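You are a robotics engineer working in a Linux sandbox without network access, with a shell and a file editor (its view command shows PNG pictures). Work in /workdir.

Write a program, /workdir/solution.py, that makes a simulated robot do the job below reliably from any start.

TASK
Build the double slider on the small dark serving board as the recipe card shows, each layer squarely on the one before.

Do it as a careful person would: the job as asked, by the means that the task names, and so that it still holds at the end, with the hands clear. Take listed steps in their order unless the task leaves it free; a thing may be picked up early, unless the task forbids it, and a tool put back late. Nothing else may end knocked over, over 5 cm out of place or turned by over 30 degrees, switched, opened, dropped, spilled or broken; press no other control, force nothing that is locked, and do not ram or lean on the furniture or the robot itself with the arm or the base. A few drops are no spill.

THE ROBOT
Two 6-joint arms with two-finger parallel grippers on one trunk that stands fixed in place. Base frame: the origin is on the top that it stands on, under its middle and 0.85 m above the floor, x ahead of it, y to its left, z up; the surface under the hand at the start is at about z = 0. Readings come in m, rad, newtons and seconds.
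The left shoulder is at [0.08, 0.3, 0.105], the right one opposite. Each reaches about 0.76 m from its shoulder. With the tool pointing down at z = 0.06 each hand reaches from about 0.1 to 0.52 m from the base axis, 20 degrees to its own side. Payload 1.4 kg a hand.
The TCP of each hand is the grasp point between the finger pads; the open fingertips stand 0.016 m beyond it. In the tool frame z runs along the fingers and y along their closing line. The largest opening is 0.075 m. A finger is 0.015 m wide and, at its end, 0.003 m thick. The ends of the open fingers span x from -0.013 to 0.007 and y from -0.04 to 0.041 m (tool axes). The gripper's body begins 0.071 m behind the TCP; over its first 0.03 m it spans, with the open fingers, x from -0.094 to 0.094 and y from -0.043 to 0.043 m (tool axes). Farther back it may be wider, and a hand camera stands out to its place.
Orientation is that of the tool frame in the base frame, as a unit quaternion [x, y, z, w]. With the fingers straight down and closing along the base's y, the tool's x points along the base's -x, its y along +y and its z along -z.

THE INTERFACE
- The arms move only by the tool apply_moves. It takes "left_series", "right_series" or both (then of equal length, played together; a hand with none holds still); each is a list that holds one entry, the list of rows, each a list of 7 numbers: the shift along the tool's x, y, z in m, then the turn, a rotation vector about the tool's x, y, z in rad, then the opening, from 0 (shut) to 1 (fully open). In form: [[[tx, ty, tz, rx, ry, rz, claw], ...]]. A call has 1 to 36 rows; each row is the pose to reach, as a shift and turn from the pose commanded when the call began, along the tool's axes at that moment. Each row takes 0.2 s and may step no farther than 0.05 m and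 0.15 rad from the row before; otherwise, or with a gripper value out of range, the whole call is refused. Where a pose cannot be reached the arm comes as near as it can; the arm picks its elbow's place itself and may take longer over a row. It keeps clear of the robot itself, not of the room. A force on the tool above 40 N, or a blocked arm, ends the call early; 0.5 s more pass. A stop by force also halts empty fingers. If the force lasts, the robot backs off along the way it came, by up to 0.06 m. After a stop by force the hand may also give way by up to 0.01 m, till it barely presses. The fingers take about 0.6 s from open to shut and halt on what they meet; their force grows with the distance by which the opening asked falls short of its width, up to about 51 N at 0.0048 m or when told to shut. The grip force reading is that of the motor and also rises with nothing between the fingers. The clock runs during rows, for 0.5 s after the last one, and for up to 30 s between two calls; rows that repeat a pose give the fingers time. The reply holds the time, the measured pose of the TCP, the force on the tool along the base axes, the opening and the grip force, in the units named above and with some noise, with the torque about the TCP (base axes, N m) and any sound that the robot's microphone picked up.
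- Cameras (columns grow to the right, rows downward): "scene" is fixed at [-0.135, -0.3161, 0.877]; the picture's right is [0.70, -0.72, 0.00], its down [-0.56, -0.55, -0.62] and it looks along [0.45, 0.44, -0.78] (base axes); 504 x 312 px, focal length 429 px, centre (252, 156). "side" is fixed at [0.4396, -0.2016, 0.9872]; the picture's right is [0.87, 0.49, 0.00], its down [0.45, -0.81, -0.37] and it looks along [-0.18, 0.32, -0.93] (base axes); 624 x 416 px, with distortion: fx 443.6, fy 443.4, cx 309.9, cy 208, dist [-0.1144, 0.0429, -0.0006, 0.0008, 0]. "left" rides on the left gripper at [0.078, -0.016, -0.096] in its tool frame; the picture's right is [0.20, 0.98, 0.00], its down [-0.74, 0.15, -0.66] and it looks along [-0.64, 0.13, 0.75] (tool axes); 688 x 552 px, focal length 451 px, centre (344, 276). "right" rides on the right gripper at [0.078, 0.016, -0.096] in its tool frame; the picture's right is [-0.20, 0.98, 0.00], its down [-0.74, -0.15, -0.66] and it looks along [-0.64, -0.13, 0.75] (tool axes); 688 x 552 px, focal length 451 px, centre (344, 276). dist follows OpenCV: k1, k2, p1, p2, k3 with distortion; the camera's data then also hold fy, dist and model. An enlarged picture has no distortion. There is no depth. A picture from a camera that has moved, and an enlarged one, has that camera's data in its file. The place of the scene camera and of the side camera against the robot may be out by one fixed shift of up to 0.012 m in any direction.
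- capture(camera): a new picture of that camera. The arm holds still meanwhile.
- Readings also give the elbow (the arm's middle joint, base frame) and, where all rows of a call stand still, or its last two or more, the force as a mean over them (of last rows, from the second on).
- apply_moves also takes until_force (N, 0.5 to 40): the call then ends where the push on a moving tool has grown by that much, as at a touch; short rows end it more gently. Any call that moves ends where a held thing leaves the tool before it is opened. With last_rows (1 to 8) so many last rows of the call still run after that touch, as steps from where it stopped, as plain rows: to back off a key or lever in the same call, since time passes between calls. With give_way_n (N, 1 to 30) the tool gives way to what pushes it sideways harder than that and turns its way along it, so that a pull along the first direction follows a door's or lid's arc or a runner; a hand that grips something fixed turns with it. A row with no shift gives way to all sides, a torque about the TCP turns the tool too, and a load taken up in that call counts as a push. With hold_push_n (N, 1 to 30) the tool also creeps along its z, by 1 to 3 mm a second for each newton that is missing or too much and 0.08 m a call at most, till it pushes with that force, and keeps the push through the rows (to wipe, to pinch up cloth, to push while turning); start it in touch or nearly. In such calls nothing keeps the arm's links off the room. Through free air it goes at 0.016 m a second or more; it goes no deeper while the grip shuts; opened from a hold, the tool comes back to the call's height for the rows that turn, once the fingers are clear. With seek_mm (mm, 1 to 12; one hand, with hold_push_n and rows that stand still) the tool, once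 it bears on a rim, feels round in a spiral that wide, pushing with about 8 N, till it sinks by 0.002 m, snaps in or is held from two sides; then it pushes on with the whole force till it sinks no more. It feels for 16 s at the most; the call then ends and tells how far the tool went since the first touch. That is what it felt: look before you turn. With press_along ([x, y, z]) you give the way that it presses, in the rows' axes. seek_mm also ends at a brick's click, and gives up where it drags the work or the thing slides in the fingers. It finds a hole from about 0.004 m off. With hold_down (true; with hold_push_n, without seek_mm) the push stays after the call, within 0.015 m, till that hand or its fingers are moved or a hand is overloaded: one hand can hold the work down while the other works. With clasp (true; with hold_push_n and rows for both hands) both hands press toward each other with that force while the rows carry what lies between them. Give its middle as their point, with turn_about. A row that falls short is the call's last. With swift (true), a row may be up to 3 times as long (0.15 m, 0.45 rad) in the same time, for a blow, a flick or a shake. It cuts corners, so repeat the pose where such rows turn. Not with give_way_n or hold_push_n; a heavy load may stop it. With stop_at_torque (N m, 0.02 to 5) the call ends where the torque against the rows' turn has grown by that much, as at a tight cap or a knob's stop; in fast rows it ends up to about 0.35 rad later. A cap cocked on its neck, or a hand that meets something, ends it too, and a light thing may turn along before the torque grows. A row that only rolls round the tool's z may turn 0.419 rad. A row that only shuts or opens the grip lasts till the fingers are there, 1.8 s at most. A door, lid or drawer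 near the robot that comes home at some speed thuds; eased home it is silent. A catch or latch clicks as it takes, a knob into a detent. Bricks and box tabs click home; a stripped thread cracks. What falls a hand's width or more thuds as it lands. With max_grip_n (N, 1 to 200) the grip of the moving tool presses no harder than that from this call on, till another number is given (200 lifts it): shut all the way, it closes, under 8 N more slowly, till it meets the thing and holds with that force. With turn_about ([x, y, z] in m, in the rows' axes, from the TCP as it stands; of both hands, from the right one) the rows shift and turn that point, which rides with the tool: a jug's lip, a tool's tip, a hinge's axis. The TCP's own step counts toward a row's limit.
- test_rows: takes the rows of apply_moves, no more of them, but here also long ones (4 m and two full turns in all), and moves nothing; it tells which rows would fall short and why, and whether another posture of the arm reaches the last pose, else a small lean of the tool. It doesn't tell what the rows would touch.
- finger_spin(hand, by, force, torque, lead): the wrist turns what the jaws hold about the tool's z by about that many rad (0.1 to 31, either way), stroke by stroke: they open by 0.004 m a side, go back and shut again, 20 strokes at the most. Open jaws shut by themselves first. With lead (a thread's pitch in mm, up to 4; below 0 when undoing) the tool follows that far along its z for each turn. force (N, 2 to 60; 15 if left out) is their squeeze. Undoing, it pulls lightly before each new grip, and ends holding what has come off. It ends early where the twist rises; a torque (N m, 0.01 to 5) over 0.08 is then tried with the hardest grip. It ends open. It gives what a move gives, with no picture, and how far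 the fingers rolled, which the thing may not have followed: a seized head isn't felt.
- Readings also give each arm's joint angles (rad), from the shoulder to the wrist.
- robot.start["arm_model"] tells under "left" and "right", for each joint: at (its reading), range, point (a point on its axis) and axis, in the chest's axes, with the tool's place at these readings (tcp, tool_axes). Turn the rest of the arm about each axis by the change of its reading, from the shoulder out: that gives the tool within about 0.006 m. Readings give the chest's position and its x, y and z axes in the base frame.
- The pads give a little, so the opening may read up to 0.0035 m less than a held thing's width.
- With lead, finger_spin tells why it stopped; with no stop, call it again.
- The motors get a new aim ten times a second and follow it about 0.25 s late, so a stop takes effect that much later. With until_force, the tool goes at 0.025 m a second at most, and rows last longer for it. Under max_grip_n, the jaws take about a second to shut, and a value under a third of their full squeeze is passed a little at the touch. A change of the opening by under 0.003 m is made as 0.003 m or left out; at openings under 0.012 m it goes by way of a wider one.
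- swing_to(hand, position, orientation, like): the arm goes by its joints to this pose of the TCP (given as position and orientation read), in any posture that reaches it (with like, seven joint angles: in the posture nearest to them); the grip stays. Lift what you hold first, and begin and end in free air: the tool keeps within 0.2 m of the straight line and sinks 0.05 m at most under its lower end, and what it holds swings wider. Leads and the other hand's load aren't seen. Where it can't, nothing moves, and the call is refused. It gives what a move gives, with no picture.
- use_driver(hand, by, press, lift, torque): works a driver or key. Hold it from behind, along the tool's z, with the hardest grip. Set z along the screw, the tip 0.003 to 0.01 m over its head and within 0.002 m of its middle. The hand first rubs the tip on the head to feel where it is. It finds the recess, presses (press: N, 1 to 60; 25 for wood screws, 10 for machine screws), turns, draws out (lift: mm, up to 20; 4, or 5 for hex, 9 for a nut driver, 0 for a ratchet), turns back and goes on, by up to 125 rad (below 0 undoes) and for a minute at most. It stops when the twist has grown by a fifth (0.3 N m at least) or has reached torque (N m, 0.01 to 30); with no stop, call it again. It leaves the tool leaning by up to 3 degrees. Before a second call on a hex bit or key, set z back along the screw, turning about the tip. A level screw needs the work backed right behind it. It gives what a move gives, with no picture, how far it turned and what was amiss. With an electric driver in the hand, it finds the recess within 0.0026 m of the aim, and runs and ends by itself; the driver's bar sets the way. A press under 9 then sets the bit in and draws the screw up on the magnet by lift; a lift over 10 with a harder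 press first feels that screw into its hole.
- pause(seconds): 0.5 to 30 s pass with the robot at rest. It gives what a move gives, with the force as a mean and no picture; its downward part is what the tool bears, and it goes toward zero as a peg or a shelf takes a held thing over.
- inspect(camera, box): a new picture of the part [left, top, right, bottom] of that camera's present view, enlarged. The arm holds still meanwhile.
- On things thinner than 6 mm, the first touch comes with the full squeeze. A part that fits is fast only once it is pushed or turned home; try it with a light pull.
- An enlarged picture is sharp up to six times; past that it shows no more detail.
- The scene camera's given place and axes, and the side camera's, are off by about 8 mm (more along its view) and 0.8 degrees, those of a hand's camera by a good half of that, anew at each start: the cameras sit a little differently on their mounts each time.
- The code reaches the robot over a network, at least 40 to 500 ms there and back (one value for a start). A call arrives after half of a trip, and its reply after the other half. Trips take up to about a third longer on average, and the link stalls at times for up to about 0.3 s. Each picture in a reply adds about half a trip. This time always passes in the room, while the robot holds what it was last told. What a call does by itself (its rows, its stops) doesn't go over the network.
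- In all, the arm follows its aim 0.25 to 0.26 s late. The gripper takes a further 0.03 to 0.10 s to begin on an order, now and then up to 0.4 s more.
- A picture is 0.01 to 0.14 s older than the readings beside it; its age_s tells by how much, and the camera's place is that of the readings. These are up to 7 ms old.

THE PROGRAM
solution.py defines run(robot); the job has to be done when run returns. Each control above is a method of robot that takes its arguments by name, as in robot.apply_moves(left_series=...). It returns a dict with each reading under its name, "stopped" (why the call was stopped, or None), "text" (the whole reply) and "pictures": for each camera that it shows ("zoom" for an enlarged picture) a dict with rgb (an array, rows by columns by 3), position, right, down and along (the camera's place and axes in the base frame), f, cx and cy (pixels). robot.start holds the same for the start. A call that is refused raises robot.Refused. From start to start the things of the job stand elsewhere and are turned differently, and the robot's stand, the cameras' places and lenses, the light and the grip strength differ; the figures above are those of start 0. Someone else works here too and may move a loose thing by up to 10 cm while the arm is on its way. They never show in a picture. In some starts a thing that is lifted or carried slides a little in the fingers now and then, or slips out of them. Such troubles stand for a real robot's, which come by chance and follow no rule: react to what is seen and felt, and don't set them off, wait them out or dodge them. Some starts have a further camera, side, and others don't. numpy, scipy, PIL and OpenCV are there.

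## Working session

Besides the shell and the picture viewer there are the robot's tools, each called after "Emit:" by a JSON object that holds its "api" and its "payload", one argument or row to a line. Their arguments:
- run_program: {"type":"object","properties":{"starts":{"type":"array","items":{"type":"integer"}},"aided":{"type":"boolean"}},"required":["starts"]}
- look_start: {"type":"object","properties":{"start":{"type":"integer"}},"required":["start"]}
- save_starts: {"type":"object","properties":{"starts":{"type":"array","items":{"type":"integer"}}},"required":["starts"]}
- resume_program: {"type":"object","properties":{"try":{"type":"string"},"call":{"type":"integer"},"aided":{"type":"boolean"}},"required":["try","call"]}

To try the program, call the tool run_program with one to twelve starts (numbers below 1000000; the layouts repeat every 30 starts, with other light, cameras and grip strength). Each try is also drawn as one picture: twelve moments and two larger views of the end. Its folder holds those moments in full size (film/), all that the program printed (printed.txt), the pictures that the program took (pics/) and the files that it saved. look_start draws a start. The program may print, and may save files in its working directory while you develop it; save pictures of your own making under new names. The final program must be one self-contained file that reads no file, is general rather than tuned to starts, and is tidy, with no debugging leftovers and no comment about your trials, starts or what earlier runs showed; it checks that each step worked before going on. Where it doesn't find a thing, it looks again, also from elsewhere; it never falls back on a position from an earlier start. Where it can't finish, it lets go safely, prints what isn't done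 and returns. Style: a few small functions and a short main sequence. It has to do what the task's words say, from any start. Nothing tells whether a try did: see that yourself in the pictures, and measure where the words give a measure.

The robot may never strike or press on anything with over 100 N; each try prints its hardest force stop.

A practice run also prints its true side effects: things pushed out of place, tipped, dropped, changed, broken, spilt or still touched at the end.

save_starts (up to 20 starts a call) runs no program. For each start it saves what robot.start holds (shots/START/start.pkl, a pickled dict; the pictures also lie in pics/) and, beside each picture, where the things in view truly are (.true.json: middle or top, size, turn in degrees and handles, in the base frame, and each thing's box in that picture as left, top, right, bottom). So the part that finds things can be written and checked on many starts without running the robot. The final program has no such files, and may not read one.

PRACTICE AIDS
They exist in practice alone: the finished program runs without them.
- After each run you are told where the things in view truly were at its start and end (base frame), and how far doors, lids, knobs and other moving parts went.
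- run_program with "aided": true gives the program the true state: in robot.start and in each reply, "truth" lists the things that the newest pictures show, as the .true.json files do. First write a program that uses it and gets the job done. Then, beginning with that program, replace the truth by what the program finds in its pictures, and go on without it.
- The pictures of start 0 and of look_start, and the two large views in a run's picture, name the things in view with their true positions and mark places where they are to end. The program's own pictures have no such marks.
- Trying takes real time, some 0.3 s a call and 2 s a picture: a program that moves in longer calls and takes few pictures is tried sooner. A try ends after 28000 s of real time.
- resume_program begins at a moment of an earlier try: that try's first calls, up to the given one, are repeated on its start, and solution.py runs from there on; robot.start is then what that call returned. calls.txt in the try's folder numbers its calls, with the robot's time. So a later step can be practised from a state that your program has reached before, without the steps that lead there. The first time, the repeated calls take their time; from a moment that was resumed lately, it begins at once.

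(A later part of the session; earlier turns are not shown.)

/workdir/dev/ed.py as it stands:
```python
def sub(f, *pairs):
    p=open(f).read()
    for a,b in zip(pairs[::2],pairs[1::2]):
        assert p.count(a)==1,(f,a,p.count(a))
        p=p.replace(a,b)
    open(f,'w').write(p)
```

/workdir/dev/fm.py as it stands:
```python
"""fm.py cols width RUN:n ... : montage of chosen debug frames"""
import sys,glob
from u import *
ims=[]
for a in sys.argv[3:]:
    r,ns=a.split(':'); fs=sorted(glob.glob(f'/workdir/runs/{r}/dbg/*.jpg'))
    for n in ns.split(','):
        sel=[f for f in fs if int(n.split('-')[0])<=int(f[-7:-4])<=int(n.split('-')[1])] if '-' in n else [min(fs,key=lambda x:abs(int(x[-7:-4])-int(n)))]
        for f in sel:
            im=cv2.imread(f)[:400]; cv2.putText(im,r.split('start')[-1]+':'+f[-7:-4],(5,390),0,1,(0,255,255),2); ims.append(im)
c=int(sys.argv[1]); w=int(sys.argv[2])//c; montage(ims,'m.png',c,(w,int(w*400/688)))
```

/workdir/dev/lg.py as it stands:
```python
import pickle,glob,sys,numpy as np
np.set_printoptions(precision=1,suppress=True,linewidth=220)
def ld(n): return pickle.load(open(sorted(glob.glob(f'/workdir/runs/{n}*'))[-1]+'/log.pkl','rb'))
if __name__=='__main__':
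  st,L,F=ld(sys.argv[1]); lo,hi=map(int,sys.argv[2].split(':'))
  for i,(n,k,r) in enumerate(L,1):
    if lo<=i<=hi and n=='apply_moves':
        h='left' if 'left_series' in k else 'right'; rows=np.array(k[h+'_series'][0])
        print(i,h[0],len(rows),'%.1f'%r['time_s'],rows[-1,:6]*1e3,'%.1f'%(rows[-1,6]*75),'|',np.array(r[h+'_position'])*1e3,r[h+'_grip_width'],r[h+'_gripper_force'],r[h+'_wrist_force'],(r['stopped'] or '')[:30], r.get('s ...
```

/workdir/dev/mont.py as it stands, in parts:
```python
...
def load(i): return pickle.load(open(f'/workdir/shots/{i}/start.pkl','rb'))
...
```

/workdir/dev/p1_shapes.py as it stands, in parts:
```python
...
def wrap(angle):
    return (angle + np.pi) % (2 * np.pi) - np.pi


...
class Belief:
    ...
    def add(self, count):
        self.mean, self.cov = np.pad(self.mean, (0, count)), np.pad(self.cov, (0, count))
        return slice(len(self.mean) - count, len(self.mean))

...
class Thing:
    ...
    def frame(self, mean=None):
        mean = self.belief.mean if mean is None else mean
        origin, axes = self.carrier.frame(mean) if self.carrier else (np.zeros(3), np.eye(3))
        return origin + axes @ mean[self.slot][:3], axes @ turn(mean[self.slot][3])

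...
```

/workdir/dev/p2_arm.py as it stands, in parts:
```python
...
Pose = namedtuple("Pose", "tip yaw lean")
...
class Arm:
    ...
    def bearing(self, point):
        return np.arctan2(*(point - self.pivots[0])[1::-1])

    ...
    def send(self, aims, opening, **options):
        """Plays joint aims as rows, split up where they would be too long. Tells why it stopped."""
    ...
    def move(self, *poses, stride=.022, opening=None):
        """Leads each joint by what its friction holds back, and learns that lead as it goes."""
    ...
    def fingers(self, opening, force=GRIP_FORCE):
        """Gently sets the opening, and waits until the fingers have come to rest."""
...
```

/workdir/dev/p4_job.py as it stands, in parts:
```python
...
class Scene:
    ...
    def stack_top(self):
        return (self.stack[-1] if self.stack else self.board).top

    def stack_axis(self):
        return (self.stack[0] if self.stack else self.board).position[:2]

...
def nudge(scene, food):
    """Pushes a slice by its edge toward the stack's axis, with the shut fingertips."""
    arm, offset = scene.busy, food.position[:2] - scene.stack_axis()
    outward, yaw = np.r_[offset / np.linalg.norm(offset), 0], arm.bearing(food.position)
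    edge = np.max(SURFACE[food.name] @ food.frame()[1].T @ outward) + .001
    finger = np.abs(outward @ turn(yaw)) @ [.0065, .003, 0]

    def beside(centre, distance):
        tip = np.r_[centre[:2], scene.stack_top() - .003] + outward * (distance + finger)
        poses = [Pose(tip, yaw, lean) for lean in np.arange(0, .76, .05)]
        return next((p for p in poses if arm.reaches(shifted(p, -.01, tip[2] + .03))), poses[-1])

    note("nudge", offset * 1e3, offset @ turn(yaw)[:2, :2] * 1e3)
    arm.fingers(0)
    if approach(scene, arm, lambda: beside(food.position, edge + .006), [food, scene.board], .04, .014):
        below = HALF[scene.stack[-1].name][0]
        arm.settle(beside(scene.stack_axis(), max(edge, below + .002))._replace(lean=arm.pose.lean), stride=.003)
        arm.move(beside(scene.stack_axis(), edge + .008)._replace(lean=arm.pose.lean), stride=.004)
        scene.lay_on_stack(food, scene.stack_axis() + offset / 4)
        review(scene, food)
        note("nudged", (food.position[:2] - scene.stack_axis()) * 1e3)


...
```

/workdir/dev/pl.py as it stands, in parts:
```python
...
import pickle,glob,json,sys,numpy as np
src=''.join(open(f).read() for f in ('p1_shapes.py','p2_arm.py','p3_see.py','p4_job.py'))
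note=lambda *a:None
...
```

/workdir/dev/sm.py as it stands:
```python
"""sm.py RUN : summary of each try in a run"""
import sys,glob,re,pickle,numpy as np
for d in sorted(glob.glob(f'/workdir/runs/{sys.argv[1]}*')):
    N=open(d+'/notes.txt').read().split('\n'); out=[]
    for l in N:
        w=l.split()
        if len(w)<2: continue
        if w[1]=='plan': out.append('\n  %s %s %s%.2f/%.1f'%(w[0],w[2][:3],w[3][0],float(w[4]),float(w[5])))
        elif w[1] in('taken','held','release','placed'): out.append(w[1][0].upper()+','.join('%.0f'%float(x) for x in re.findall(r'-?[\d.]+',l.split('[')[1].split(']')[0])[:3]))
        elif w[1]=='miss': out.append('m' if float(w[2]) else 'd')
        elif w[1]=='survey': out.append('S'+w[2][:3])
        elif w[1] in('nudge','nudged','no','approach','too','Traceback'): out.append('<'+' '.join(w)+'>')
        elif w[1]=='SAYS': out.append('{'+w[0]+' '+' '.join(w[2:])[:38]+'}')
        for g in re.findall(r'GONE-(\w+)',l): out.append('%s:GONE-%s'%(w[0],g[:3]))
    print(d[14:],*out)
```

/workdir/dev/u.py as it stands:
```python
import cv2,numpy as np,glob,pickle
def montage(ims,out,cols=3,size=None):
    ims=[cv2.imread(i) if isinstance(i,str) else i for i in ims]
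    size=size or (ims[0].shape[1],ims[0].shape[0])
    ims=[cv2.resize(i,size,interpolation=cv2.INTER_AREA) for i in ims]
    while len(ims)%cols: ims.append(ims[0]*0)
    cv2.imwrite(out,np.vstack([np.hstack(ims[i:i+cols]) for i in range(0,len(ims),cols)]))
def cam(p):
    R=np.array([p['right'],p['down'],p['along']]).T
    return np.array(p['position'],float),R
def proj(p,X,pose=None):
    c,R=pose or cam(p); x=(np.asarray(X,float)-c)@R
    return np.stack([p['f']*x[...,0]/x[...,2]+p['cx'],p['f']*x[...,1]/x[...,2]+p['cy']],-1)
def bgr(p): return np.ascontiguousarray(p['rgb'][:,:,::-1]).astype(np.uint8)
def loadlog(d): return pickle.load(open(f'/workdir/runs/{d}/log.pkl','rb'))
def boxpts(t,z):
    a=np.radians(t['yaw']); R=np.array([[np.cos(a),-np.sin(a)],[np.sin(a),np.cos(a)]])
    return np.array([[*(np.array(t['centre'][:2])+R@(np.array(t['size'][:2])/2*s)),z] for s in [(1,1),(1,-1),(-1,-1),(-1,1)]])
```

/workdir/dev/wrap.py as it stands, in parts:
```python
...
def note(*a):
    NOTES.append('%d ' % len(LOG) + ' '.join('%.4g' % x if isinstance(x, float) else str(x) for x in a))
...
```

Emit:
{"api": "run_program", "payload": {
  "starts": [44,31,33,48,49],
  "aided": true
}}

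```text
start 44: the program ran to its end; ended at 446 s after 284 calls; force stops 0; side effects: none; picture: runs/032_start44/film.png
truly, at the start (base frame, m): slider heel middle [0.402, -0.326, 0.012]; lettuce leaf middle [0.146, -0.029, 0.013], its own corners [[0.111, -0.027, 0.013], [0.145, -0.064, 0.013], [0.18, -0.031, 0.013], [0.147, 0.005, 0.013]], 100% lying open; tomato slice middle [0.08, -0.09, 0.017]; slider patty middle [0.462, -0.379, 0.011]; slider patty middle [0.52, -0.308, 0.01]; cheddar slice middle [0.135, -0.149, 0.013], its own corners [[0.097, -0.147, 0.013], [0.133, -0.186, 0.013], [0.172, -0.15, 0.013], [0.136, -0.111, 0.013]], 100% lying open; cheddar slice middle [0.201, -0.087, 0.013], its own corners [[0.163, -0.089, 0.013], [0.202, -0.125, 0.013], [0.238, -0.086, 0.013], [0.199, -0.049, 0.013]], 100% lying open; slider crown middle [0.463, -0.259, 0.015]; serving board middle [0.334, -0.189, 0.01], turned -45.0 degrees; bun tray middle [0.461, -0.319, 0.006], turned -42.0 degrees; recipe card middle [0.562, -0.023, 0.133], turned -41.0 degrees; garnish tray middle [0.14, -0.089, 0.006], turned -47.0 degrees
truly, at the end (base frame, m): slider heel middle [0.334, -0.189, 0.027]; lettuce leaf middle [0.335, -0.19, 0.036], its own corners [[0.352, -0.159, 0.035], [0.303, -0.175, 0.036], [0.319, -0.22, 0.036], [0.365, -0.205, 0.035]], 100% lying open; tomato slice middle [0.337, -0.188, 0.041]; slider patty middle [0.337, -0.187, 0.052]; slider patty middle [0.333, -0.188, 0.067]; cheddar slice middle [0.339, -0.189, 0.075], its own corners [[0.355, -0.155, 0.073], [0.305, -0.173, 0.075], [0.323, -0.223, 0.075], [0.373, -0.205, 0.072]], 100% lying open; cheddar slice middle [0.338, -0.188, 0.059], its own corners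 [[0.355, -0.155, 0.058], [0.305, -0.172, 0.059], [0.322, -0.222, 0.06], [0.372, -0.205, 0.058]], 100% lying open; slider crown middle [0.333, -0.19, 0.087]; serving board middle [0.334, -0.189, 0.01], turned -45.0 degrees; bun tray middle [0.461, -0.318, 0.006], turned -42.0 degrees; garnish tray middle [0.14, -0.089, 0.006], turned -47.0 degrees; recipe card middle [0.562, -0.023, 0.133], turned -41.0 degrees

start 31: the program ran to its end; ended at 524 s after 272 calls; force stops 0; side effects: none; picture: runs/032_start31/film.png
truly, at the start (base frame, m): slider heel middle [0.273, -0.155, 0.012]; lettuce leaf middle [0.321, 0.236, 0.013], its own corners [[0.288, 0.247, 0.013], [0.311, 0.202, 0.013], [0.353, 0.225, 0.013], [0.331, 0.268, 0.013]], 100% lying open; tomato slice middle [0.241, 0.195, 0.017]; slider patty middle [0.266, -0.235, 0.011]; slider patty middle [0.357, -0.241, 0.01]; cheddar slice middle [0.277, 0.124, 0.013], its own corners [[0.241, 0.135, 0.013], [0.265, 0.088, 0.013], [0.313, 0.112, 0.013], [0.289, 0.16, 0.013]], 100% lying open; cheddar slice middle [0.357, 0.165, 0.013], its own corners [[0.321, 0.174, 0.013], [0.348, 0.128, 0.013], [0.394, 0.155, 0.013], [0.367, 0.201, 0.013]], 100% lying open; slider crown middle [0.363, -0.165, 0.015]; serving board middle [0.253, -0.02, 0.01], turned -90.0 degrees; bun tray middle [0.314, -0.199, 0.006], turned -96.0 degrees; garnish tray middle [0.299, 0.18, 0.006], turned -63.0 degrees; recipe card middle [0.578, -0.05, 0.133], turned -79.0 degrees
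truly, at the end (base frame, m): slider heel middle [0.254, -0.02, 0.027]; lettuce leaf middle [0.251, -0.02, 0.036], its own corners [[0.217, -0.011, 0.034], [0.242, -0.054, 0.036], [0.283, -0.029, 0.036], [0.259, 0.013, 0.035]], 100% lying open; tomato slice middle [0.254, -0.019, 0.041]; slider patty middle [0.255, -0.021, 0.052]; slider patty middle [0.253, -0.018, 0.067]; cheddar slice middle [0.255, -0.022, 0.06], its own corners [[0.219, -0.015, 0.059], [0.248, -0.059, 0.06], [0.292, -0.03, 0.058], [0.263, 0.015, 0.058]], 100% lying open; cheddar slice middle [0.256, -0.02, 0.075], its own corners [[0.219, -0.012, 0.075], [0.247, -0.056, 0.074], [0.292, -0.029, 0.074], [0.264, 0.017, 0.073]], 100% lying open; slider crown middle [0.253, -0.02, 0.087]; serving board middle [0.253, -0.02, 0.01], turned -90.0 degrees; bun tray middle [0.314, -0.199, 0.006], turned -96.0 degrees; garnish tray middle [0.301, 0.181, 0.006], turned -63.0 degrees; recipe card middle [0.578, -0.05, 0.133], turned -79.0 degrees

start 33: the program ran to its end; ended at 492 s after 262 calls; force stops 0; side effects: none; picture: runs/032_start33/film.png
truly, at the start (base frame, m): slider heel middle [0.27, -0.221, 0.012]; lettuce leaf middle [0.3, 0.167, 0.013], its own corners [[0.274, 0.191, 0.013], [0.277, 0.141, 0.013], [0.324, 0.145, 0.013], [0.322, 0.193, 0.013]], 100% lying open; tomato slice middle [0.21, 0.163, 0.017]; slider patty middle [0.273, -0.302, 0.011]; slider patty middle [0.365, -0.295, 0.01]; cheddar slice middle [0.214, 0.083, 0.013], its own corners [[0.186, 0.108, 0.013], [0.189, 0.055, 0.013], [0.242, 0.057, 0.013], [0.239, 0.111, 0.013]], 100% lying open; cheddar slice middle [0.304, 0.088, 0.013], its own corners [[0.275, 0.111, 0.013], [0.281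, 0.058, 0.013], [0.334, 0.064, 0.013], [0.327, 0.118, 0.013]], 100% lying open; slider crown middle [0.36, -0.219, 0.015]; serving board middle [0.333, -0.062, 0.01], turned -174.0 degrees; bun tray middle [0.316, -0.259, 0.006], turned -88.0 degrees; garnish tray middle [0.257, 0.125, 0.006], turned -87.0 degrees; recipe card middle [0.582, -0.012, 0.133], turned -75.0 degrees
truly, at the end (base frame, m): slider heel middle [0.332, -0.061, 0.027]; lettuce leaf middle [0.333, -0.058, 0.036], its own corners [[0.298, -0.054, 0.036], [0.33, -0.093, 0.036], [0.366, -0.063, 0.036], [0.336, -0.024, 0.035]], 100% lying open; tomato slice middle [0.332, -0.06, 0.041]; slider patty middle [0.337, -0.061, 0.053]; slider patty middle [0.333, -0.061, 0.067]; cheddar slice middle [0.336, -0.061, 0.075], its own corners [[0.298, -0.057, 0.075], [0.331, -0.098, 0.074], [0.373, -0.065, 0.074], [0.34, -0.023, 0.074]], 100% lying open; cheddar slice middle [0.334, -0.062, 0.06], its own corners [[0.297, -0.058, 0.059], [0.33, -0.099, 0.059], [0.372, -0.066, 0.059], [0.338, -0.025, 0.059]], 100% lying open; slider crown middle [0.333, -0.062, 0.087]; serving board middle [0.333, -0.062, 0.01], turned -174.0 degrees; bun tray middle [0.316, -0.259, 0.006], turned -88.0 degrees; garnish tray middle [0.259, 0.125, 0.006], turned -87.0 degrees

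start 48: the program ran to its end; ended at 536 s after 342 calls; force stops 0; side effects: none; picture: runs/032_start48/film.png
truly, at the start (base frame, m): slider heel middle [0.243, -0.22, 0.012]; lettuce leaf middle [0.312, 0.167, 0.013], its own corners [[0.293, 0.196, 0.013], [0.284, 0.146, 0.013], [0.331, 0.139, 0.013], [0.34, 0.186, 0.013]], 100% lying open; tomato slice middle [0.224, 0.183, 0.017]; slider patty middle [0.245, -0.3, 0.011]; slider patty middle [0.336, -0.296, 0.01]; cheddar slice middle [0.21, 0.104, 0.013], its own corners [[0.188, 0.135, 0.013], [0.179, 0.083, 0.013], [0.231, 0.073, 0.013], [0.241, 0.125, 0.013]], 100% lying open; cheddar slice middle [0.298, 0.088, 0.013], its own corners [[0.275, 0.117, 0.013], [0.269, 0.065, 0.013], [0.322, 0.058, 0.013], [0.328, 0.112, 0.013]], 100% lying open; slider crown middle [0.333, -0.22, 0.015]; serving board middle [0.347, -0.068, 0.01], turned 12.0 degrees; bun tray middle [0.288, -0.259, 0.006], turned -89.0 degrees; garnish tray middle [0.261, 0.135, 0.006], turned -100.0 degrees; recipe card middle [0.567, -0.091, 0.133], turned -99.0 degrees
truly, at the end (base frame, m): slider heel middle [0.348, -0.067, 0.027]; lettuce leaf middle [0.348, -0.064, 0.036], its own corners [[0.313, -0.067, 0.036], [0.353, -0.099, 0.036], [0.382, -0.061, 0.036], [0.344, -0.03, 0.035]], 100% lying open; tomato slice middle [0.349, -0.067, 0.041]; slider patty middle [0.349, -0.066, 0.053]; slider patty middle [0.35, -0.063, 0.067]; cheddar slice middle [0.349, -0.068, 0.075], its own corners [[0.311, -0.066, 0.075], [0.346, -0.106, 0.072], [0.386, -0.071, 0.075], [0.351, -0.031, 0.075]], 100% lying open; cheddar slice middle [0.347, -0.068, 0.06], its own corners [[0.309, -0.066, 0.059],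 [0.345, -0.105, 0.059], [0.385, -0.069, 0.059], [0.348, -0.03, 0.059]], 100% lying open; slider crown middle [0.349, -0.065, 0.087]; serving board middle [0.347, -0.068, 0.01], turned 13.0 degrees; bun tray middle [0.288, -0.259, 0.006], turned -89.0 degrees; garnish tray middle [0.262, 0.135, 0.006], turned -100.0 degrees; recipe card middle [0.567, -0.091, 0.133], turned -99.0 degrees

start 49: the program ran to its end; ended at 482 s after 267 calls; force stops 0; side effects: none; picture: runs/032_start49/film.png
truly, at the start (base frame, m): slider heel middle [0.269, -0.174, 0.012]; lettuce leaf middle [0.342, 0.217, 0.013], its own corners [[0.328, 0.249, 0.013], [0.31, 0.202, 0.013], [0.355, 0.186, 0.013], [0.372, 0.232, 0.013]], 100% lying open; tomato slice middle [0.257, 0.248, 0.017]; slider patty middle [0.271, -0.255, 0.011]; slider patty middle [0.363, -0.249, 0.01]; cheddar slice middle [0.23, 0.173, 0.013], its own corners [[0.214, 0.207, 0.013], [0.196, 0.157, 0.013], [0.246, 0.139, 0.013], [0.264, 0.189, 0.013]], 100% lying open; cheddar slice middle [0.314, 0.142, 0.013], its own corners [[0.296, 0.175, 0.013], [0.282, 0.124, 0.013], [0.332, 0.109, 0.013], [0.348, 0.16, 0.013]], 100% lying open; slider crown middle [0.36, -0.173, 0.015]; serving board middle [0.154, -0.004, 0.01], turned -90.0 degrees; bun tray middle [0.315, -0.213, 0.006], turned -89.0 degrees; garnish tray middle [0.286, 0.195, 0.006], turned -110.0 degrees; recipe card middle [0.584, -0.064, 0.133], turned -85.0 degrees
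truly, at the end (base frame, m): slider heel middle [0.154, -0.003, 0.027]; lettuce leaf middle [0.154, -0.003, 0.036], its own corners [[0.185, -0.02, 0.036], [0.169, 0.028, 0.035], [0.124, 0.013, 0.036], [0.139, -0.033, 0.036]], 100% lying open; tomato slice middle [0.155, -0.002, 0.041]; slider patty middle [0.157, -0.003, 0.053]; slider patty middle [0.154, -0.002, 0.067]; cheddar slice middle [0.156, -0.002, 0.06], its own corners [[0.122, 0.013, 0.059], [0.141, -0.036, 0.06], [0.19, -0.017, 0.059], [0.171, 0.033, 0.059]], 100% lying open; cheddar slice middle [0.156, -0.005, 0.075], its own corners [[0.122, 0.011, 0.074], [0.139, -0.039, 0.075], [0.19, -0.022, 0.074], [0.172, 0.029, 0.075]], 100% lying open; slider crown middle [0.155, -0.002, 0.087]; serving board middle [0.154, -0.004, 0.01], turned -90.0 degrees; bun tray middle [0.315, -0.213, 0.006], turned -89.0 degrees; garnish tray middle [0.289, 0.194, 0.006], turned -110.0 degrees; recipe card middle [0.584, -0.064, 0.133], turned -85.0 degrees
```

```bash
cd /workdir/dev; python3 sm.py 032; python3 so.py lettuce 032
```

```text
032_start31 Shee 
  5 hee r0.00/0.0 m m d T-2,-0,-4 H-3,-0,-4 m m m m d R-4,0,-2 P1,-1,20 Slet 
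  47 let l0.15/-0.9 m m d T1,-0,0 H1,0,0 m d R1,0,0 P-2,-3,35 <78 nudge [-3.3 -2.8] [ 0.7 -4.3]> m m d <94 nudged [-4.2 -2. ]> 
  94 tom l0.00/0.9 m m d T-0,-0,-2 H-1,-0,-2 m m m m d R3,1,-5 P3,-0,37 
  133 pat r0.00/0.1 m d T-0,0,-2 H-3,0,-2 m m m d R-3,0,2 P1,0,46 
  162 che l0.15/-0.4 m d T-0,0,0 H-0,0,0 m m d R-0,-0,0 P3,-3,59 
  193 pat r0.00/0.3 m d T0,-0,-2 H-0,0,-2 m m d R-1,1,-0 P0,0,61 
  219 che l0.15/-0.6 m d T-1,-0,0 H-1,-0,-0 m d R-1,-0,-0 P3,-1,74 
  248 cro r0.00/0.2 m d T-0,0,-1 H-1,-0,-0 m d R-1,-0,1 P2,2,76
032_start33 Shee Sboa 
  9 hee r0.00/0.3 m d T1,0,-5 H-1,-0,-5 m d R-2,-0,-4 P-1,0,20 Slet 
  40 let l0.15/-1.0 m d T0,-0,-0 H0,0,0 m d d R0,0,0 P-2,-3,35 <74 nudge [-1.5 -3.9] [ 2.2 -3.6]> m d <91 nudged [-0. 1.8]> 
  91 tom l0.15/0.7 m d T-0,-0,-1 H-1,0,-1 m d R1,0,-1 P-0,2,37 
  119 pat r0.00/-0.0 m d T-1,-0,-6 H-1,-0,-5 m m d R-2,-0,-3 P3,1,46 
  146 che l0.15/-0.7 m d T2,0,0 H2,-0,0 m m d R2,0,0 P1,-0,60 
  183 pat r0.00/-0.0 m d T1,0,-2 H-2,-0,-2 m d R-2,-0,-0 P-0,-1,61 
  206 che l0.15/-0.6 m d T0,-0,-0 H0,-0,0 m d R0,-0,0 P3,1,74 
  237 cro r0.05/0.5 m d T0,0,-2 H-1,-0,-2 m d R1,-0,-0 P2,1,76
032_start44 Shee Sboa 
  9 hee r0.00/0.0 m d d T-0,0,-5 H-2,-0,-5 m d R-2,-0,-4 P1,-1,20 Slet 
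  39 let r0.15/1.1 m m d T1,-0,0 H1,-0,0 m d R1,-0,0 P4,1,35 <71 nudge [ 4. -1.2] [ 3.3 -2.6]> m m m d <89 nudged [ 1.7 -0.6]> 
  89 tom r0.15/0.7 m m m d T-2,0,-5 H-1,-0,-5 m d R1,-0,-6 P2,2,37 
  121 pat r0.00/0.0 m d T-0,0,-3 H-3,-0,-2 m d R-3,0,1 P1,2,44 
  147 che r0.15/1.4 m d T-1,-0,-0 H-1,0,0 m m d R-1,-0,0 P2,3,57 
  182 pat r0.15/0.0 m d T-4,0,-4 H-6,0,-4 m d d R-10,0,0 P2,-1,60 
  211 che r0.15/1.2 m d T-1,0,-0 H-1,0,0 m m d R-1,-0,0 P5,4,72 <243 nudge [ 7.1 -0. ] [ 6.6 -2.6]> m m d <260 nudged [4.8 0.6]> 
  260 cro r0.00/-0.3 m d T0,0,-2 H-1,-0,-2 m d R-1,-0,-1 P0,-1,75
032_start48 Shee Sboa 
  9 hee r0.00/0.2 m d T1,0,-3 H-2,-0,-3 m d d R-2,-0,-1 P0,1,20 Slet 
  43 let l0.15/-1.3 m m m m d T0,-0,-0 H0,0,-0 m m m m d d R0,0,-0 P9,8,35 <95 nudge [7. 8.4] [-2. 10.8]> m m m m d <120 nudged [6.3 5.3]> <120 nudge [6.3 5.3] [-0.1 8.2]> m d <136 nudged [4.1 1.2]> 
  136 tom l0.25/0.4 m m m d T-1,-0,-4 H-2,0,-5 m m d R0,0,-6 P3,-1,38 
  172 pat r0.00/0.0 m d T1,0,-1 H-0,-0,-1 m d R-1,-0,0 P1,2,46 
  197 che l0.15/-1.0 m d T0,-0,0 H0,-0,-0 m m d R0,0,0 P-0,1,59 
  232 pat r0.00/-0.0 m d T-1,0,-1 H-3,0,-2 m m d d R-2,-0,1 P3,3,61 
  267 che l0.15/-0.9 m d T1,-0,0 H1,-0,-0 m m m d d R1,0,0 P2,-0,74 
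  309 cro r0.00/0.5 m m d T0,-0,-2 H-1,0,-2 m d R-0,0,-1 P5,3,76
032_start49 Shee Sboa 9:GONE-pat 
  9 hee r0.00/0.1 m d T-2,0,-4 H-4,-0,-4 m d R-4,0,-4 P1,1,20 Slet 
  39 let l0.15/1.5 m m d T0,0,0 H0,0,-0 m m m d R0,-0,-0 P1,-5,35 <75 nudge [-0.2 -6.2] [ 5.8 -2. ]> m d <90 nudged [-0.6 -1. ]> 
  90 tom l0.00/-0.1 m m d T1,-0,-0 H0,0,-1 m m d R1,0,-1 P2,1,37 
  119 pat r0.00/-0.0 m d T0,-0,-2 H-2,-0,-2 m m m m d R-4,-0,2 P1,2,47 
  151 che l0.15/-1.3 m d T1,0,-0 H1,-0,0 m d R1,-0,0 P2,4,60 
  179 pat r0.00/-0.0 m d T-0,-0,-1 H-3,0,-2 m m d R-3,0,-0 P2,0,61 
  203 che l0.15/-1.3 m d T1,0,0 H1,-0,0 m m m d R1,-0,0 P2,-1,75 
  239 cro r0.00/0.3 m m d T1,0,-2 H0,0,-1 m d R2,0,0 P2,4,77
032_start31 let l lean 0.15>0.15 t 22 grip x 0.7 before [-1.9 -1.2] after [-0.4 -4.5] seen [ 0.6 -4.3] {'lies_open': 1.0}
032_start33 let l lean 0.15>0.14 t 25 grip x 0.4 before [-1.4 -0.2] after [ 1.2 -3.4] seen [ 2.2 -3.6] {'lies_open': 1.0}
032_start44 let r lean 0.15>0.15 t 22 grip x 1. before [ 3.3 -2.4] after [ 2. -3.] seen [ 3.3 -2.6] {'lies_open': 1.0}
032_start48 let l lean 0.15>0.19 t 36 grip x 0.3 before [-3.1  2.5] after [-3.3 10.3] seen [-2.2 10.8] {'lies_open': 1.0}
032_start49 let l lean 0.15>0.16 t 30 grip x 0.1 before [3.5 1. ] after [ 3.5 -2.2] seen [ 5.8 -2. ] {'lies_open': 1.0}
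```

```bash
cd /workdir/dev; sed -n '/^78 nudge/,/^94 nudged/p' ../runs/032_start31/notes.txt | cut -c1-150 | grep -v fill; python3 lg.py 032_start31 85:93;  sed -n '/^95 nudge/,/^136 nudged/p' ../runs/032_start48/notes.txt | cut -c1-150| grep -v fill; python3 lg.py 032_start48 113:119; python3 fm.py 4 450 032_start31:78-94 032_start48:112-136
```

```text
78 nudge [-3.3 -2.8] [ 0.7 -4.3]
81   look l let 1.00/0.56 boa 0.99/0.75 tra 0.70/0.06
84   look l let 0.96/0.87 boa 0.93/0.42
84   miss 0.014 [-0.5 -2.  -2.2]
86   look l let 0.95/0.87 boa 0.84/0.42 tra 0.80/0.07
86   miss 0.014 [ 0.3 -1.2  0.3]
88   look l let 0.99/0.79 boa 0.86/0.37
88   miss 0 [0.2 0.3 1. ]
88 arrived [ 0.3 -0.   1. ]
94   look l let 1.00/0.53 boa 1.00/0.74 tra 0.70/0.06
94 nudged [-4.2 -2. ]
85 l 4 172.6 [ -4.7   0.7 -21.8   4.7 -46.6   1.2] 0.0 | [215.4 -53.9  64.3] 0.0003 0.0 [-1.6, 2.7, -3.9]  
87 l 6 175.3 [ 6.3  1.7 33.3 -4.5 44.2 -1.7] 0.0 | [216.1 -53.4  50.8] 0.0003 0.0 [-0.1, -0.6, 2.5]  
89 l 7 178.2 [ -1.   10.2 -12.6   2.7 -36.8   0.2] 0.0 | [224.2 -47.6  48.6] 0.0003 0.0 [3.2, -10.0, 1.2]  
90 l 4 179.9 [ 0.1 -0.1 -0.2  1.9 -1.1 -0.4] 0.0 | [224.2 -47.6  48.3] 0.0003 0.0 [3.6, -9.5, 1.7]  
91 l 4 181.7 [ 0.1  0.  -0.4  0.1 -0.9  0. ] 0.0 | [224.1 -47.   48. ] 0.0003 0.0 [3.0, -9.4, 1.0]  
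92 l 6 183.7 [ -2.4 -12.4   6.6  -2.   33.5 -12.4] 0.0 | [218.1 -52.3  50.8] 0.0003 0.1 [-5.0, 9.8, -1.7]  
93 l 10 186.6 [ 42.1  -0.4 -31.3   4.3 -32.3  -0.3] 0.0 | [197.1 -18.6  74.1] 0.0003 0.1 [5.2, -7.9, 1.1]  
95 nudge [7.  8.4] [-2.  10.8]
98   look l let 0.94/0.81 hee 1.00/0.19 cro 1.00/0.58 boa 0.91/0.75 tra 0.98/0.28
102   look l let 0.82/1.00 hee 1.00/0.24 cro 1.00/0.31 boa 0.82/0.41 tra 0.80/0.19
102   miss 0.014 [-0.5  3.5  0.9]
105   look l let 0.95/0.89 hee 1.00/0.23 cro 0.58/0.37 boa 0.86/0.41 tra 0.85/0.21
105   miss 0.014 [-1.6 -1.4 -0. ]
109   look l let 0.90/0.84 hee 1.00/0.23 cro 0.79/0.37 boa 0.85/0.41 tra 0.78/0.20
109   miss 0.014 [-2.6 -1.6 -5.2]
113   look l let 0.88/0.92 hee 0.88/0.24 cro 1.00/0.37 boa 0.81/0.40 tra 0.85/0.21
113   miss 0.014 [ 0.9 -1.  -0.2]
115   look l let 0.92/0.82 hee 1.00/0.23 cro 0.67/0.28 boa 0.71/0.39 tra 0.68/0.17
115   miss 0 [ 0.7 -0.8 -0. ]
115 arrived [-0.2 -1.1 -0. ]
120   look l let 0.92/0.65 cro 0.97/0.78 boa 0.86/0.79 tra 0.96/0.34
120 nudged [6.3 5.3]
120 nudge [6.3 5.3] [-0.1  8.2]
123   look l let 0.95/0.87 cro 0.96/0.67 boa 0.93/0.72 tra 0.96/0.30
127   look l let 0.84/1.00 cro 0.90/0.38 boa 0.89/0.39 tra 1.00/0.21
127   miss 0.014 [-1.8  0.6 -0.3]
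130   look l let 0.90/0.86 cro 0.88/0.31 boa 0.76/0.36 tra 0.77/0.19
130   miss 0 [ 0.4 -0.6  0. ]
130 arrived [-0.2 -0.7  0. ]
136   look l let 0.89/0.76 cro 1.00/0.76 boa 0.83/0.69 tra 0.87/0.34
136 nudged [4.1 1.2]
114 l 6 182.0 [ 1.5 -0.1 13.3 -1.2 -2.6 -0.9] 0.0 | [388.  -13.   45.9] 0.0 0.1 [8.9, -9.1, 2.4]  
116 l 9 184.8 [ -1.3 -19.6  -0.6   0.1   0.5 -13. ] 0.0 | [377.3 -23.   45.2] 0.0 0.1 [4.2, -2.2, -1.0]  
117 l 4 186.3 [ 2.1 -0.9 14.8 -0.8 42.1  2.2] 0.0 | [377.3 -23.6  45.2] 0.0 0.1 [-7.7, 9.8, -3.1]  
118 l 5 187.9 [  4.9   9.8 -15.7  16.2 -17.7  11.4] 0.0 | [378.3 -15.9  45.7] 0.0 0.0 [5.3, -7.7, 0.2]  
119 l 10 190.6 [ 35.5   1.1 -28.2  -1.2  -9.7  -1.1] 0.0 | [352.1  13.9  71.7] 0.0 0.0 [6.8, -9.1, 2.6]  
```

View /workdir/dev/m.png

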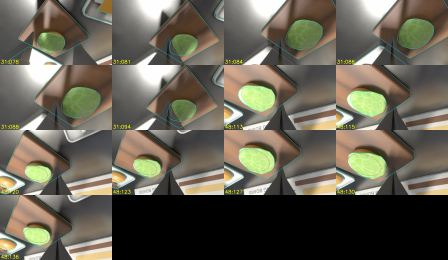

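```bash
cd /workdir/dev; python3 fm.py 3 1500 032_start31:88,94 032_start48:115,120,130,136; python3 - <<'E'
import pickle,numpy as np
np.set_printoptions(precision=1,suppress=True)
for run,lo,hi in (('032_start31',86,94),('032_start48',113,136)):
    st,L,F=pickle.load(open(f'/workdir/runs/{run}/log.pkl','rb'))
    for i in range(lo,hi+1):
        T=L[i-1][2].get('truth') or []
        l=[t for t in T if 'lettuce' in t['name']]
        if l and L[i-1][0]=='capture': print(i,l[0]['centre'],{k:v for k,v in l[0].items() if k not in('box','centre','name')})
E
```

```text
86 [0.25, -0.022, 0.037] {'corners': [[0.282, -0.03, 0.036], [0.257, 0.011, 0.036], [0.216, -0.013, 0.034], [0.243, -0.055, 0.033]], 'top_z': 0.041, 'own_corners': [[0.216, -0.013, 0.034], [0.243, -0.055, 0.033], [0.282, -0.03, 0.036], [0.257, 0.011, 0.036]], 'lies_open': 1.0}
88 [0.25, -0.022, 0.037] {'corners': [[0.282, -0.03, 0.036], [0.257, 0.011, 0.036], [0.216, -0.013, 0.034], [0.243, -0.055, 0.033]], 'top_z': 0.041, 'own_corners': [[0.216, -0.013, 0.034], [0.243, -0.055, 0.033], [0.282, -0.03, 0.036], [0.257, 0.011, 0.036]], 'lies_open': 1.0}
94 [0.251, -0.021, 0.037] {'corners': [[0.283, -0.03, 0.036], [0.258, 0.012, 0.036], [0.217, -0.011, 0.035], [0.243, -0.054, 0.034]], 'top_z': 0.041, 'own_corners': [[0.217, -0.011, 0.035], [0.243, -0.054, 0.034], [0.283, -0.03, 0.036], [0.258, 0.012, 0.036]], 'lies_open': 1.0}
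113 [0.354, -0.058, 0.037] {'corners': [[0.387, -0.058, 0.033], [0.352, -0.024, 0.032], [0.319, -0.058, 0.036], [0.356, -0.092, 0.037]], 'top_z': 0.041, 'own_corners': [[0.319, -0.058, 0.036], [0.356, -0.092, 0.037], [0.387, -0.058, 0.033], [0.352, -0.024, 0.032]], 'lies_open': 1.0}
115 [0.354, -0.058, 0.037] {'corners': [[0.387, -0.058, 0.033], [0.352, -0.024, 0.032], [0.319, -0.058, 0.036], [0.356, -0.092, 0.037]], 'top_z': 0.041, 'own_corners': [[0.319, -0.058, 0.036], [0.356, -0.092, 0.037], [0.387, -0.058, 0.033], [0.352, -0.024, 0.032]], 'lies_open': 1.0}
120 [0.351, -0.061, 0.037] {'corners': [[0.384, -0.059, 0.035], [0.348, -0.028, 0.034], [0.316, -0.063, 0.036], [0.355, -0.095, 0.036]], 'top_z': 0.041, 'own_corners': [[0.316, -0.063, 0.036], [0.355, -0.095, 0.036], [0.384, -0.059, 0.035], [0.348, -0.028, 0.034]], 'lies_open': 1.0}
123 [0.351, -0.061, 0.037] {'corners': [[0.384, -0.059, 0.035], [0.348, -0.028, 0.034], [0.316, -0.063, 0.036], [0.355, -0.095, 0.036]], 'top_z': 0.041, 'own_corners': [[0.316, -0.063, 0.036], [0.355, -0.095, 0.036], [0.384, -0.059, 0.035], [0.348, -0.028, 0.034]], 'lies_open': 1.0}
127 [0.351, -0.061, 0.037] {'corners': [[0.384, -0.059, 0.035], [0.348, -0.028, 0.034], [0.316, -0.063, 0.036], [0.355, -0.095, 0.036]], 'top_z': 0.041, 'own_corners': [[0.316, -0.063, 0.036], [0.355, -0.095, 0.036], [0.384, -0.059, 0.035], [0.348, -0.028, 0.034]], 'lies_open': 1.0}
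130 [0.351, -0.061, 0.037] {'corners': [[0.384, -0.059, 0.035], [0.348, -0.028, 0.034], [0.316, -0.063, 0.036], [0.355, -0.095, 0.036]], 'top_z': 0.041, 'own_corners': [[0.316, -0.063, 0.036], [0.355, -0.095, 0.036], [0.384, -0.059, 0.035], [0.348, -0.028, 0.034]], 'lies_open': 1.0}
136 [0.348, -0.064, 0.037] {'corners': [[0.381, -0.062, 0.036], [0.344, -0.031, 0.035], [0.313, -0.067, 0.035], [0.353, -0.099, 0.036]], 'top_z': 0.041, 'own_corners': [[0.313, -0.067, 0.035], [0.353, -0.099, 0.036], [0.381, -0.062, 0.036], [0.344, -0.031, 0.035]], 'lies_open': 1.0}
```

View /workdir/dev/m.png

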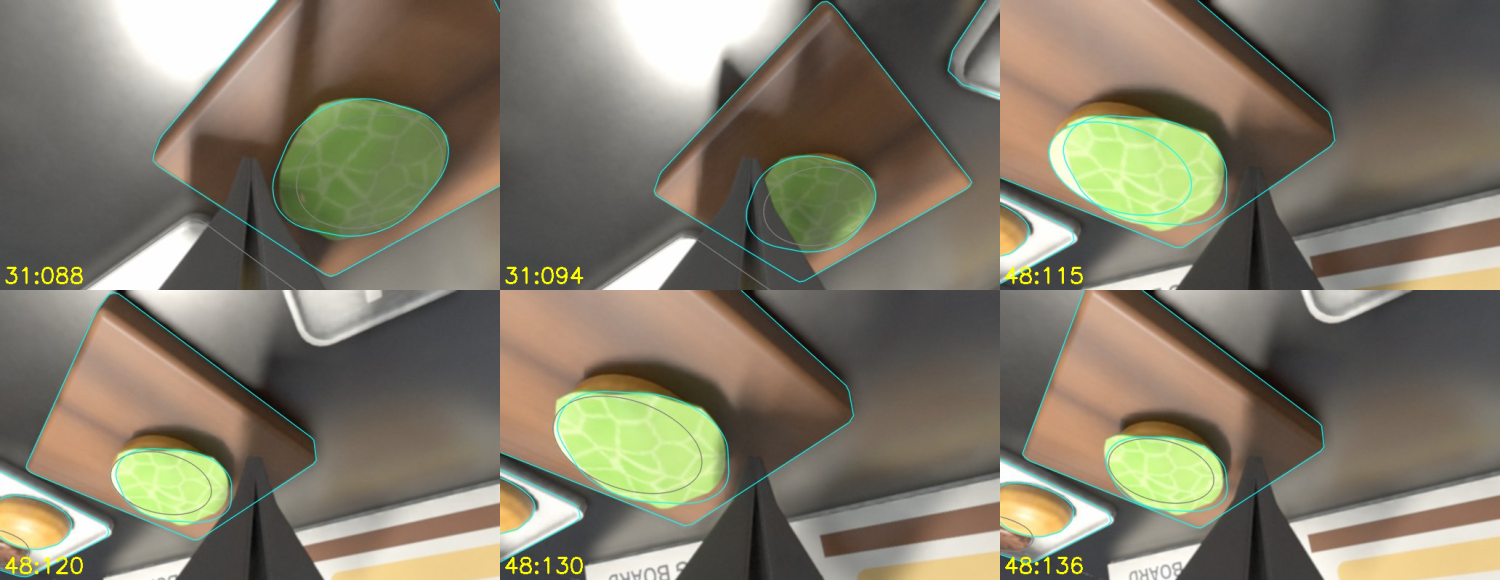

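```bash
cd /workdir/dev; python3 - <<'E'
from ed import sub
sub('p4_job.py','''food.frame()[1].T @ outward) + .001''','''food.frame()[1].T @ outward) - .001''',
'scene.stack_top() - .003] + outward','scene.stack_top() - .006] + outward',
'beside(food.position, edge + .006), [food, scene.board], .04, .014)','beside(food.position, edge + .008), [food, scene.board], .04, .016)',
'max(edge, below + .002)','max(edge, below + .0025)')
E
cat > x9.py <<'E'

_place = place
DROPPED = set()
def place(scene, food, lean):
    arm = scene.busy
    if food not in DROPPED and food.name in DROP:
        DROPPED.add(food)
        rng = np.random.default_rng(int(abs(arm.robot.start['left_position'][0]) * 1e4) + len(scene.stack))
        now, f = arm.pose, rng.uniform(.15, .75)
        tip = now.tip + f * np.r_[scene.stack_axis() - now.tip[:2], 0]
        yaw = now.yaw + f * wrap(arm.bearing(scene.board.position) - now.yaw)
        arm.move(Pose(tip, yaw, now.lean))
        was = arm.opening
        arm.send([arm.aim] * 3, min(was + .035, .075), max_grip_n=200); arm.fingers(was)
        note('DROP', food.name, f, tip * 1e3)
    _place(scene, food, lean)
DROP = ('lettuce', 'tomato', 'patty', 'cheddar')
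E
sed -i "s/'nudge','nudged'/'DROP','nudge','nudged'/" sm.py
sh build.sh p1_shapes.py p2_arm.py p3_see.py p4_job.py x9.py
```

```text
(no output)
```

Emit:
{"api": "run_program", "payload": {
  "starts": [1,3,7,14],
  "aided": true
}}

```text
start 1: the program ran to its end; ended at 1131 s after 589 calls; force stops 0; side effects: none; picture: runs/033_start1/film.png
truly, at the start (base frame, m): slider heel middle [0.273, -0.155, 0.012]; lettuce leaf middle [0.321, 0.236, 0.013], its own corners [[0.288, 0.247, 0.013], [0.311, 0.202, 0.013], [0.353, 0.225, 0.013], [0.331, 0.268, 0.013]], 100% lying open; tomato slice middle [0.241, 0.195, 0.017]; slider patty middle [0.266, -0.235, 0.011]; slider patty middle [0.357, -0.241, 0.01]; cheddar slice middle [0.277, 0.124, 0.013], its own corners [[0.241, 0.135, 0.013], [0.265, 0.088, 0.013], [0.313, 0.112, 0.013], [0.289, 0.16, 0.013]], 100% lying open; cheddar slice middle [0.357, 0.165, 0.013], its own corners [[0.321, 0.174, 0.013], [0.348, 0.128, 0.013], [0.394, 0.155, 0.013], [0.367, 0.201, 0.013]], 100% lying open; slider crown middle [0.363, -0.165, 0.015]; serving board middle [0.253, -0.02, 0.01], turned -90.0 degrees; bun tray middle [0.314, -0.199, 0.006], turned -96.0 degrees; garnish tray middle [0.299, 0.18, 0.006], turned -63.0 degrees; recipe card middle [0.578, -0.05, 0.133], turned -79.0 degrees
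truly, at the end (base frame, m): slider heel middle [0.253, -0.019, 0.027]; lettuce leaf middle [0.253, -0.016, 0.036], its own corners [[0.218, -0.017, 0.035], [0.255, -0.051, 0.035], [0.287, -0.015, 0.036], [0.252, 0.018, 0.036]], 100% lying open; tomato slice middle [0.255, -0.024, 0.041]; slider patty middle [0.253, -0.022, 0.068]; slider patty middle [0.251, -0.017, 0.052]; cheddar slice middle [0.259, -0.018, 0.058], its own corners [[0.223, -0.009, 0.06], [0.25, -0.054, 0.058], [0.291, -0.028, 0.046], [0.268, 0.018, 0.056]], 100% lying open; cheddar slice middle [0.255, -0.019, 0.075], its own corners [[0.219, -0.008, 0.075], [0.245, -0.054, 0.074], [0.291, -0.029, 0.073], [0.266, 0.018, 0.072]], 100% lying open; slider crown middle [0.251, -0.021, 0.089]; serving board middle [0.253, -0.02, 0.01], turned -90.0 degrees; bun tray middle [0.314, -0.2, 0.006], turned -96.0 degrees; garnish tray middle [0.32, 0.188, 0.006], turned -58.0 degrees; recipe card middle [0.578, -0.05, 0.133], turned -79.0 degrees

start 3: the program ran to its end; ended at 402 s after 263 calls; force stops 0; side effects: none; picture: runs/033_start3/film.png
truly, at the start (base frame, m): slider heel middle [0.27, -0.221, 0.012]; lettuce leaf middle [0.3, 0.167, 0.013], its own corners [[0.274, 0.191, 0.013], [0.277, 0.141, 0.013], [0.324, 0.145, 0.013], [0.322, 0.193, 0.013]], 100% lying open; tomato slice middle [0.21, 0.163, 0.017]; slider patty middle [0.273, -0.302, 0.011]; slider patty middle [0.365, -0.295, 0.01]; cheddar slice middle [0.214, 0.083, 0.013], its own corners [[0.186, 0.108, 0.013], [0.189, 0.055, 0.013], [0.242, 0.057, 0.013], [0.239, 0.111, 0.013]], 100% lying open; cheddar slice middle [0.304, 0.088, 0.013], its own corners [[0.275, 0.111, 0.013], [0.281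, 0.058, 0.013], [0.334, 0.064, 0.013], [0.327, 0.118, 0.013]], 100% lying open; slider crown middle [0.36, -0.219, 0.015]; serving board middle [0.333, -0.062, 0.01], turned -174.0 degrees; bun tray middle [0.316, -0.259, 0.006], turned -88.0 degrees; garnish tray middle [0.257, 0.125, 0.006], turned -87.0 degrees; recipe card middle [0.582, -0.012, 0.133], turned -75.0 degrees
truly, at the end (base frame, m): slider heel middle [0.344, -0.052, 0.028]; lettuce leaf middle [0.33, -0.066, 0.031], its own corners [[0.323, -0.098, 0.021], [0.362, -0.068, 0.029], [0.339, -0.036, 0.037], [0.301, -0.06, 0.021]], 97% lying open; tomato slice middle [0.21, 0.163, 0.017]; slider patty middle [0.273, -0.302, 0.011]; slider patty middle [0.365, -0.295, 0.01]; cheddar slice middle [0.215, 0.083, 0.013], its own corners [[0.187, 0.108, 0.013], [0.19, 0.055, 0.013], [0.243, 0.058, 0.013], [0.24, 0.111, 0.013]], 100% lying open; cheddar slice middle [0.295, 0.076, 0.013], its own corners [[0.263, 0.094, 0.013], [0.277, 0.044, 0.005], [0.328, 0.059, 0.011], [0.311, 0.109, 0.013]], 100% lying open; slider crown middle [0.36, -0.219, 0.015]; serving board middle [0.333, -0.062, 0.01], turned -174.0 degrees; bun tray middle [0.316, -0.259, 0.006], turned -88.0 degrees; garnish tray middle [0.258, 0.125, 0.006], turned -87.0 degrees
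Not done: the lettuce will not sit squarely on the stack. Still to be stacked: lettuce, tomato, patty, cheddar, patty, cheddar, crown.

start 7: the program ran to its end; ended at 1178 s after 721 calls; force stops 0; side effects: none; picture: runs/033_start7/film.png
truly, at the start (base frame, m): slider heel middle [0.278, -0.222, 0.012]; lettuce leaf middle [0.317, 0.185, 0.013], its own corners [[0.292, 0.21, 0.013], [0.294, 0.159, 0.013], [0.342, 0.161, 0.013], [0.34, 0.21, 0.013]], 100% lying open; tomato slice middle [0.228, 0.182, 0.017]; slider patty middle [0.277, -0.303, 0.011]; slider patty middle [0.369, -0.301, 0.01]; cheddar slice middle [0.23, 0.102, 0.013], its own corners [[0.202, 0.128, 0.013], [0.204, 0.075, 0.013], [0.257, 0.076, 0.013], [0.256, 0.13, 0.013]], 100% lying open; cheddar slice middle [0.32, 0.105, 0.013], its own corners [[0.291, 0.129, 0.013], [0.296, 0.076, 0.013], [0.349, 0.081, 0.013], [0.344, 0.134, 0.013]], 100% lying open; slider crown middle [0.369, -0.225, 0.015]; serving board middle [0.274, -0.064, 0.01], turned 104.0 degrees; bun tray middle [0.322, -0.263, 0.006], turned -92.0 degrees; garnish tray middle [0.274, 0.144, 0.006], turned -88.0 degrees; recipe card middle [0.653, -0.033, 0.133], turned -90.0 degrees
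truly, at the end (base frame, m): slider heel middle [0.286, -0.092, 0.027]; lettuce leaf middle [0.286, -0.09, 0.035], its own corners [[0.251, -0.092, 0.035], [0.289, -0.125, 0.035], [0.32, -0.088, 0.035], [0.283, -0.056, 0.035]], 100% lying open; tomato slice middle [0.286, -0.095, 0.04]; slider patty middle [0.287, -0.096, 0.052]; slider patty middle [0.287, -0.092, 0.067]; cheddar slice middle [0.291, -0.095, 0.059], its own corners [[0.255, -0.086, 0.059], [0.284, -0.128, 0.062], [0.328, -0.105, 0.057], [0.301, -0.059, 0.057]], 100% lying open; cheddar slice middle [0.285, -0.097, 0.074], its own corners [[0.249, -0.09, 0.07], [0.278, -0.133, 0.07], [0.322, -0.104, 0.073], [0.291, -0.06, 0.075]], 100% lying open; slider crown middle [0.29, -0.096, 0.087]; serving board middle [0.287, -0.097, 0.01], turned 111.0 degrees; bun tray middle [0.322, -0.267, 0.006], turned -90.0 degrees; garnish tray middle [0.272, 0.141, 0.006], turned -90.0 degrees

start 14: the program ran to its end; ended at 265 s after 103 calls; force stops 0; side effects: none; picture: runs/033_start14/film.png
truly, at the start (base frame, m): slider heel middle [0.402, -0.326, 0.012]; lettuce leaf middle [0.146, -0.029, 0.013], its own corners [[0.111, -0.027, 0.013], [0.145, -0.064, 0.013], [0.18, -0.031, 0.013], [0.147, 0.005, 0.013]], 100% lying open; tomato slice middle [0.08, -0.09, 0.017]; slider patty middle [0.462, -0.379, 0.011]; slider patty middle [0.52, -0.308, 0.01]; cheddar slice middle [0.135, -0.149, 0.013], its own corners [[0.097, -0.147, 0.013], [0.133, -0.186, 0.013], [0.172, -0.15, 0.013], [0.136, -0.111, 0.013]], 100% lying open; cheddar slice middle [0.201, -0.087, 0.013], its own corners [[0.163, -0.089, 0.013], [0.202, -0.125, 0.013], [0.238, -0.086, 0.013], [0.199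, -0.049, 0.013]], 100% lying open; slider crown middle [0.463, -0.259, 0.015]; serving board middle [0.334, -0.189, 0.01], turned -45.0 degrees; bun tray middle [0.461, -0.319, 0.006], turned -42.0 degrees; recipe card middle [0.562, -0.023, 0.133], turned -41.0 degrees; garnish tray middle [0.14, -0.089, 0.006], turned -47.0 degrees
truly, at the end (base frame, m): slider heel middle [0.335, -0.188, 0.028]; lettuce leaf middle [0.224, -0.086, 0.016], its own corners [[0.195, -0.067, 0.015], [0.208, -0.116, 0.016], [0.252, -0.104, 0.014], [0.238, -0.059, 0.007]], 100% lying open; tomato slice middle [0.081, -0.09, 0.017]; slider patty middle [0.462, -0.379, 0.011]; slider patty middle [0.52, -0.309, 0.01]; cheddar slice middle [0.135, -0.148, 0.013], its own corners [[0.098, -0.147, 0.013], [0.134, -0.186, 0.013], [0.173, -0.15, 0.013], [0.137, -0.111, 0.013]], 100% lying open; cheddar slice middle [0.201, -0.087, 0.013], its own corners [[0.164, -0.088, 0.013], [0.202, -0.124, 0.013], [0.239, -0.086, 0.013], [0.2, -0.049, 0.013]], 100% lying open; slider crown middle [0.463, -0.259, 0.015]; serving board middle [0.334, -0.189, 0.01], turned -45.0 degrees; bun tray middle [0.461, -0.319, 0.006], turned -42.0 degrees; garnish tray middle [0.141, -0.088, 0.006], turned -47.0 degrees; recipe card middle [0.562, -0.023, 0.133], turned -41.0 degrees
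Not done: I cannot find the lettuce. Still to be stacked: lettuce, tomato, patty, cheddar, patty, cheddar, crown.
```

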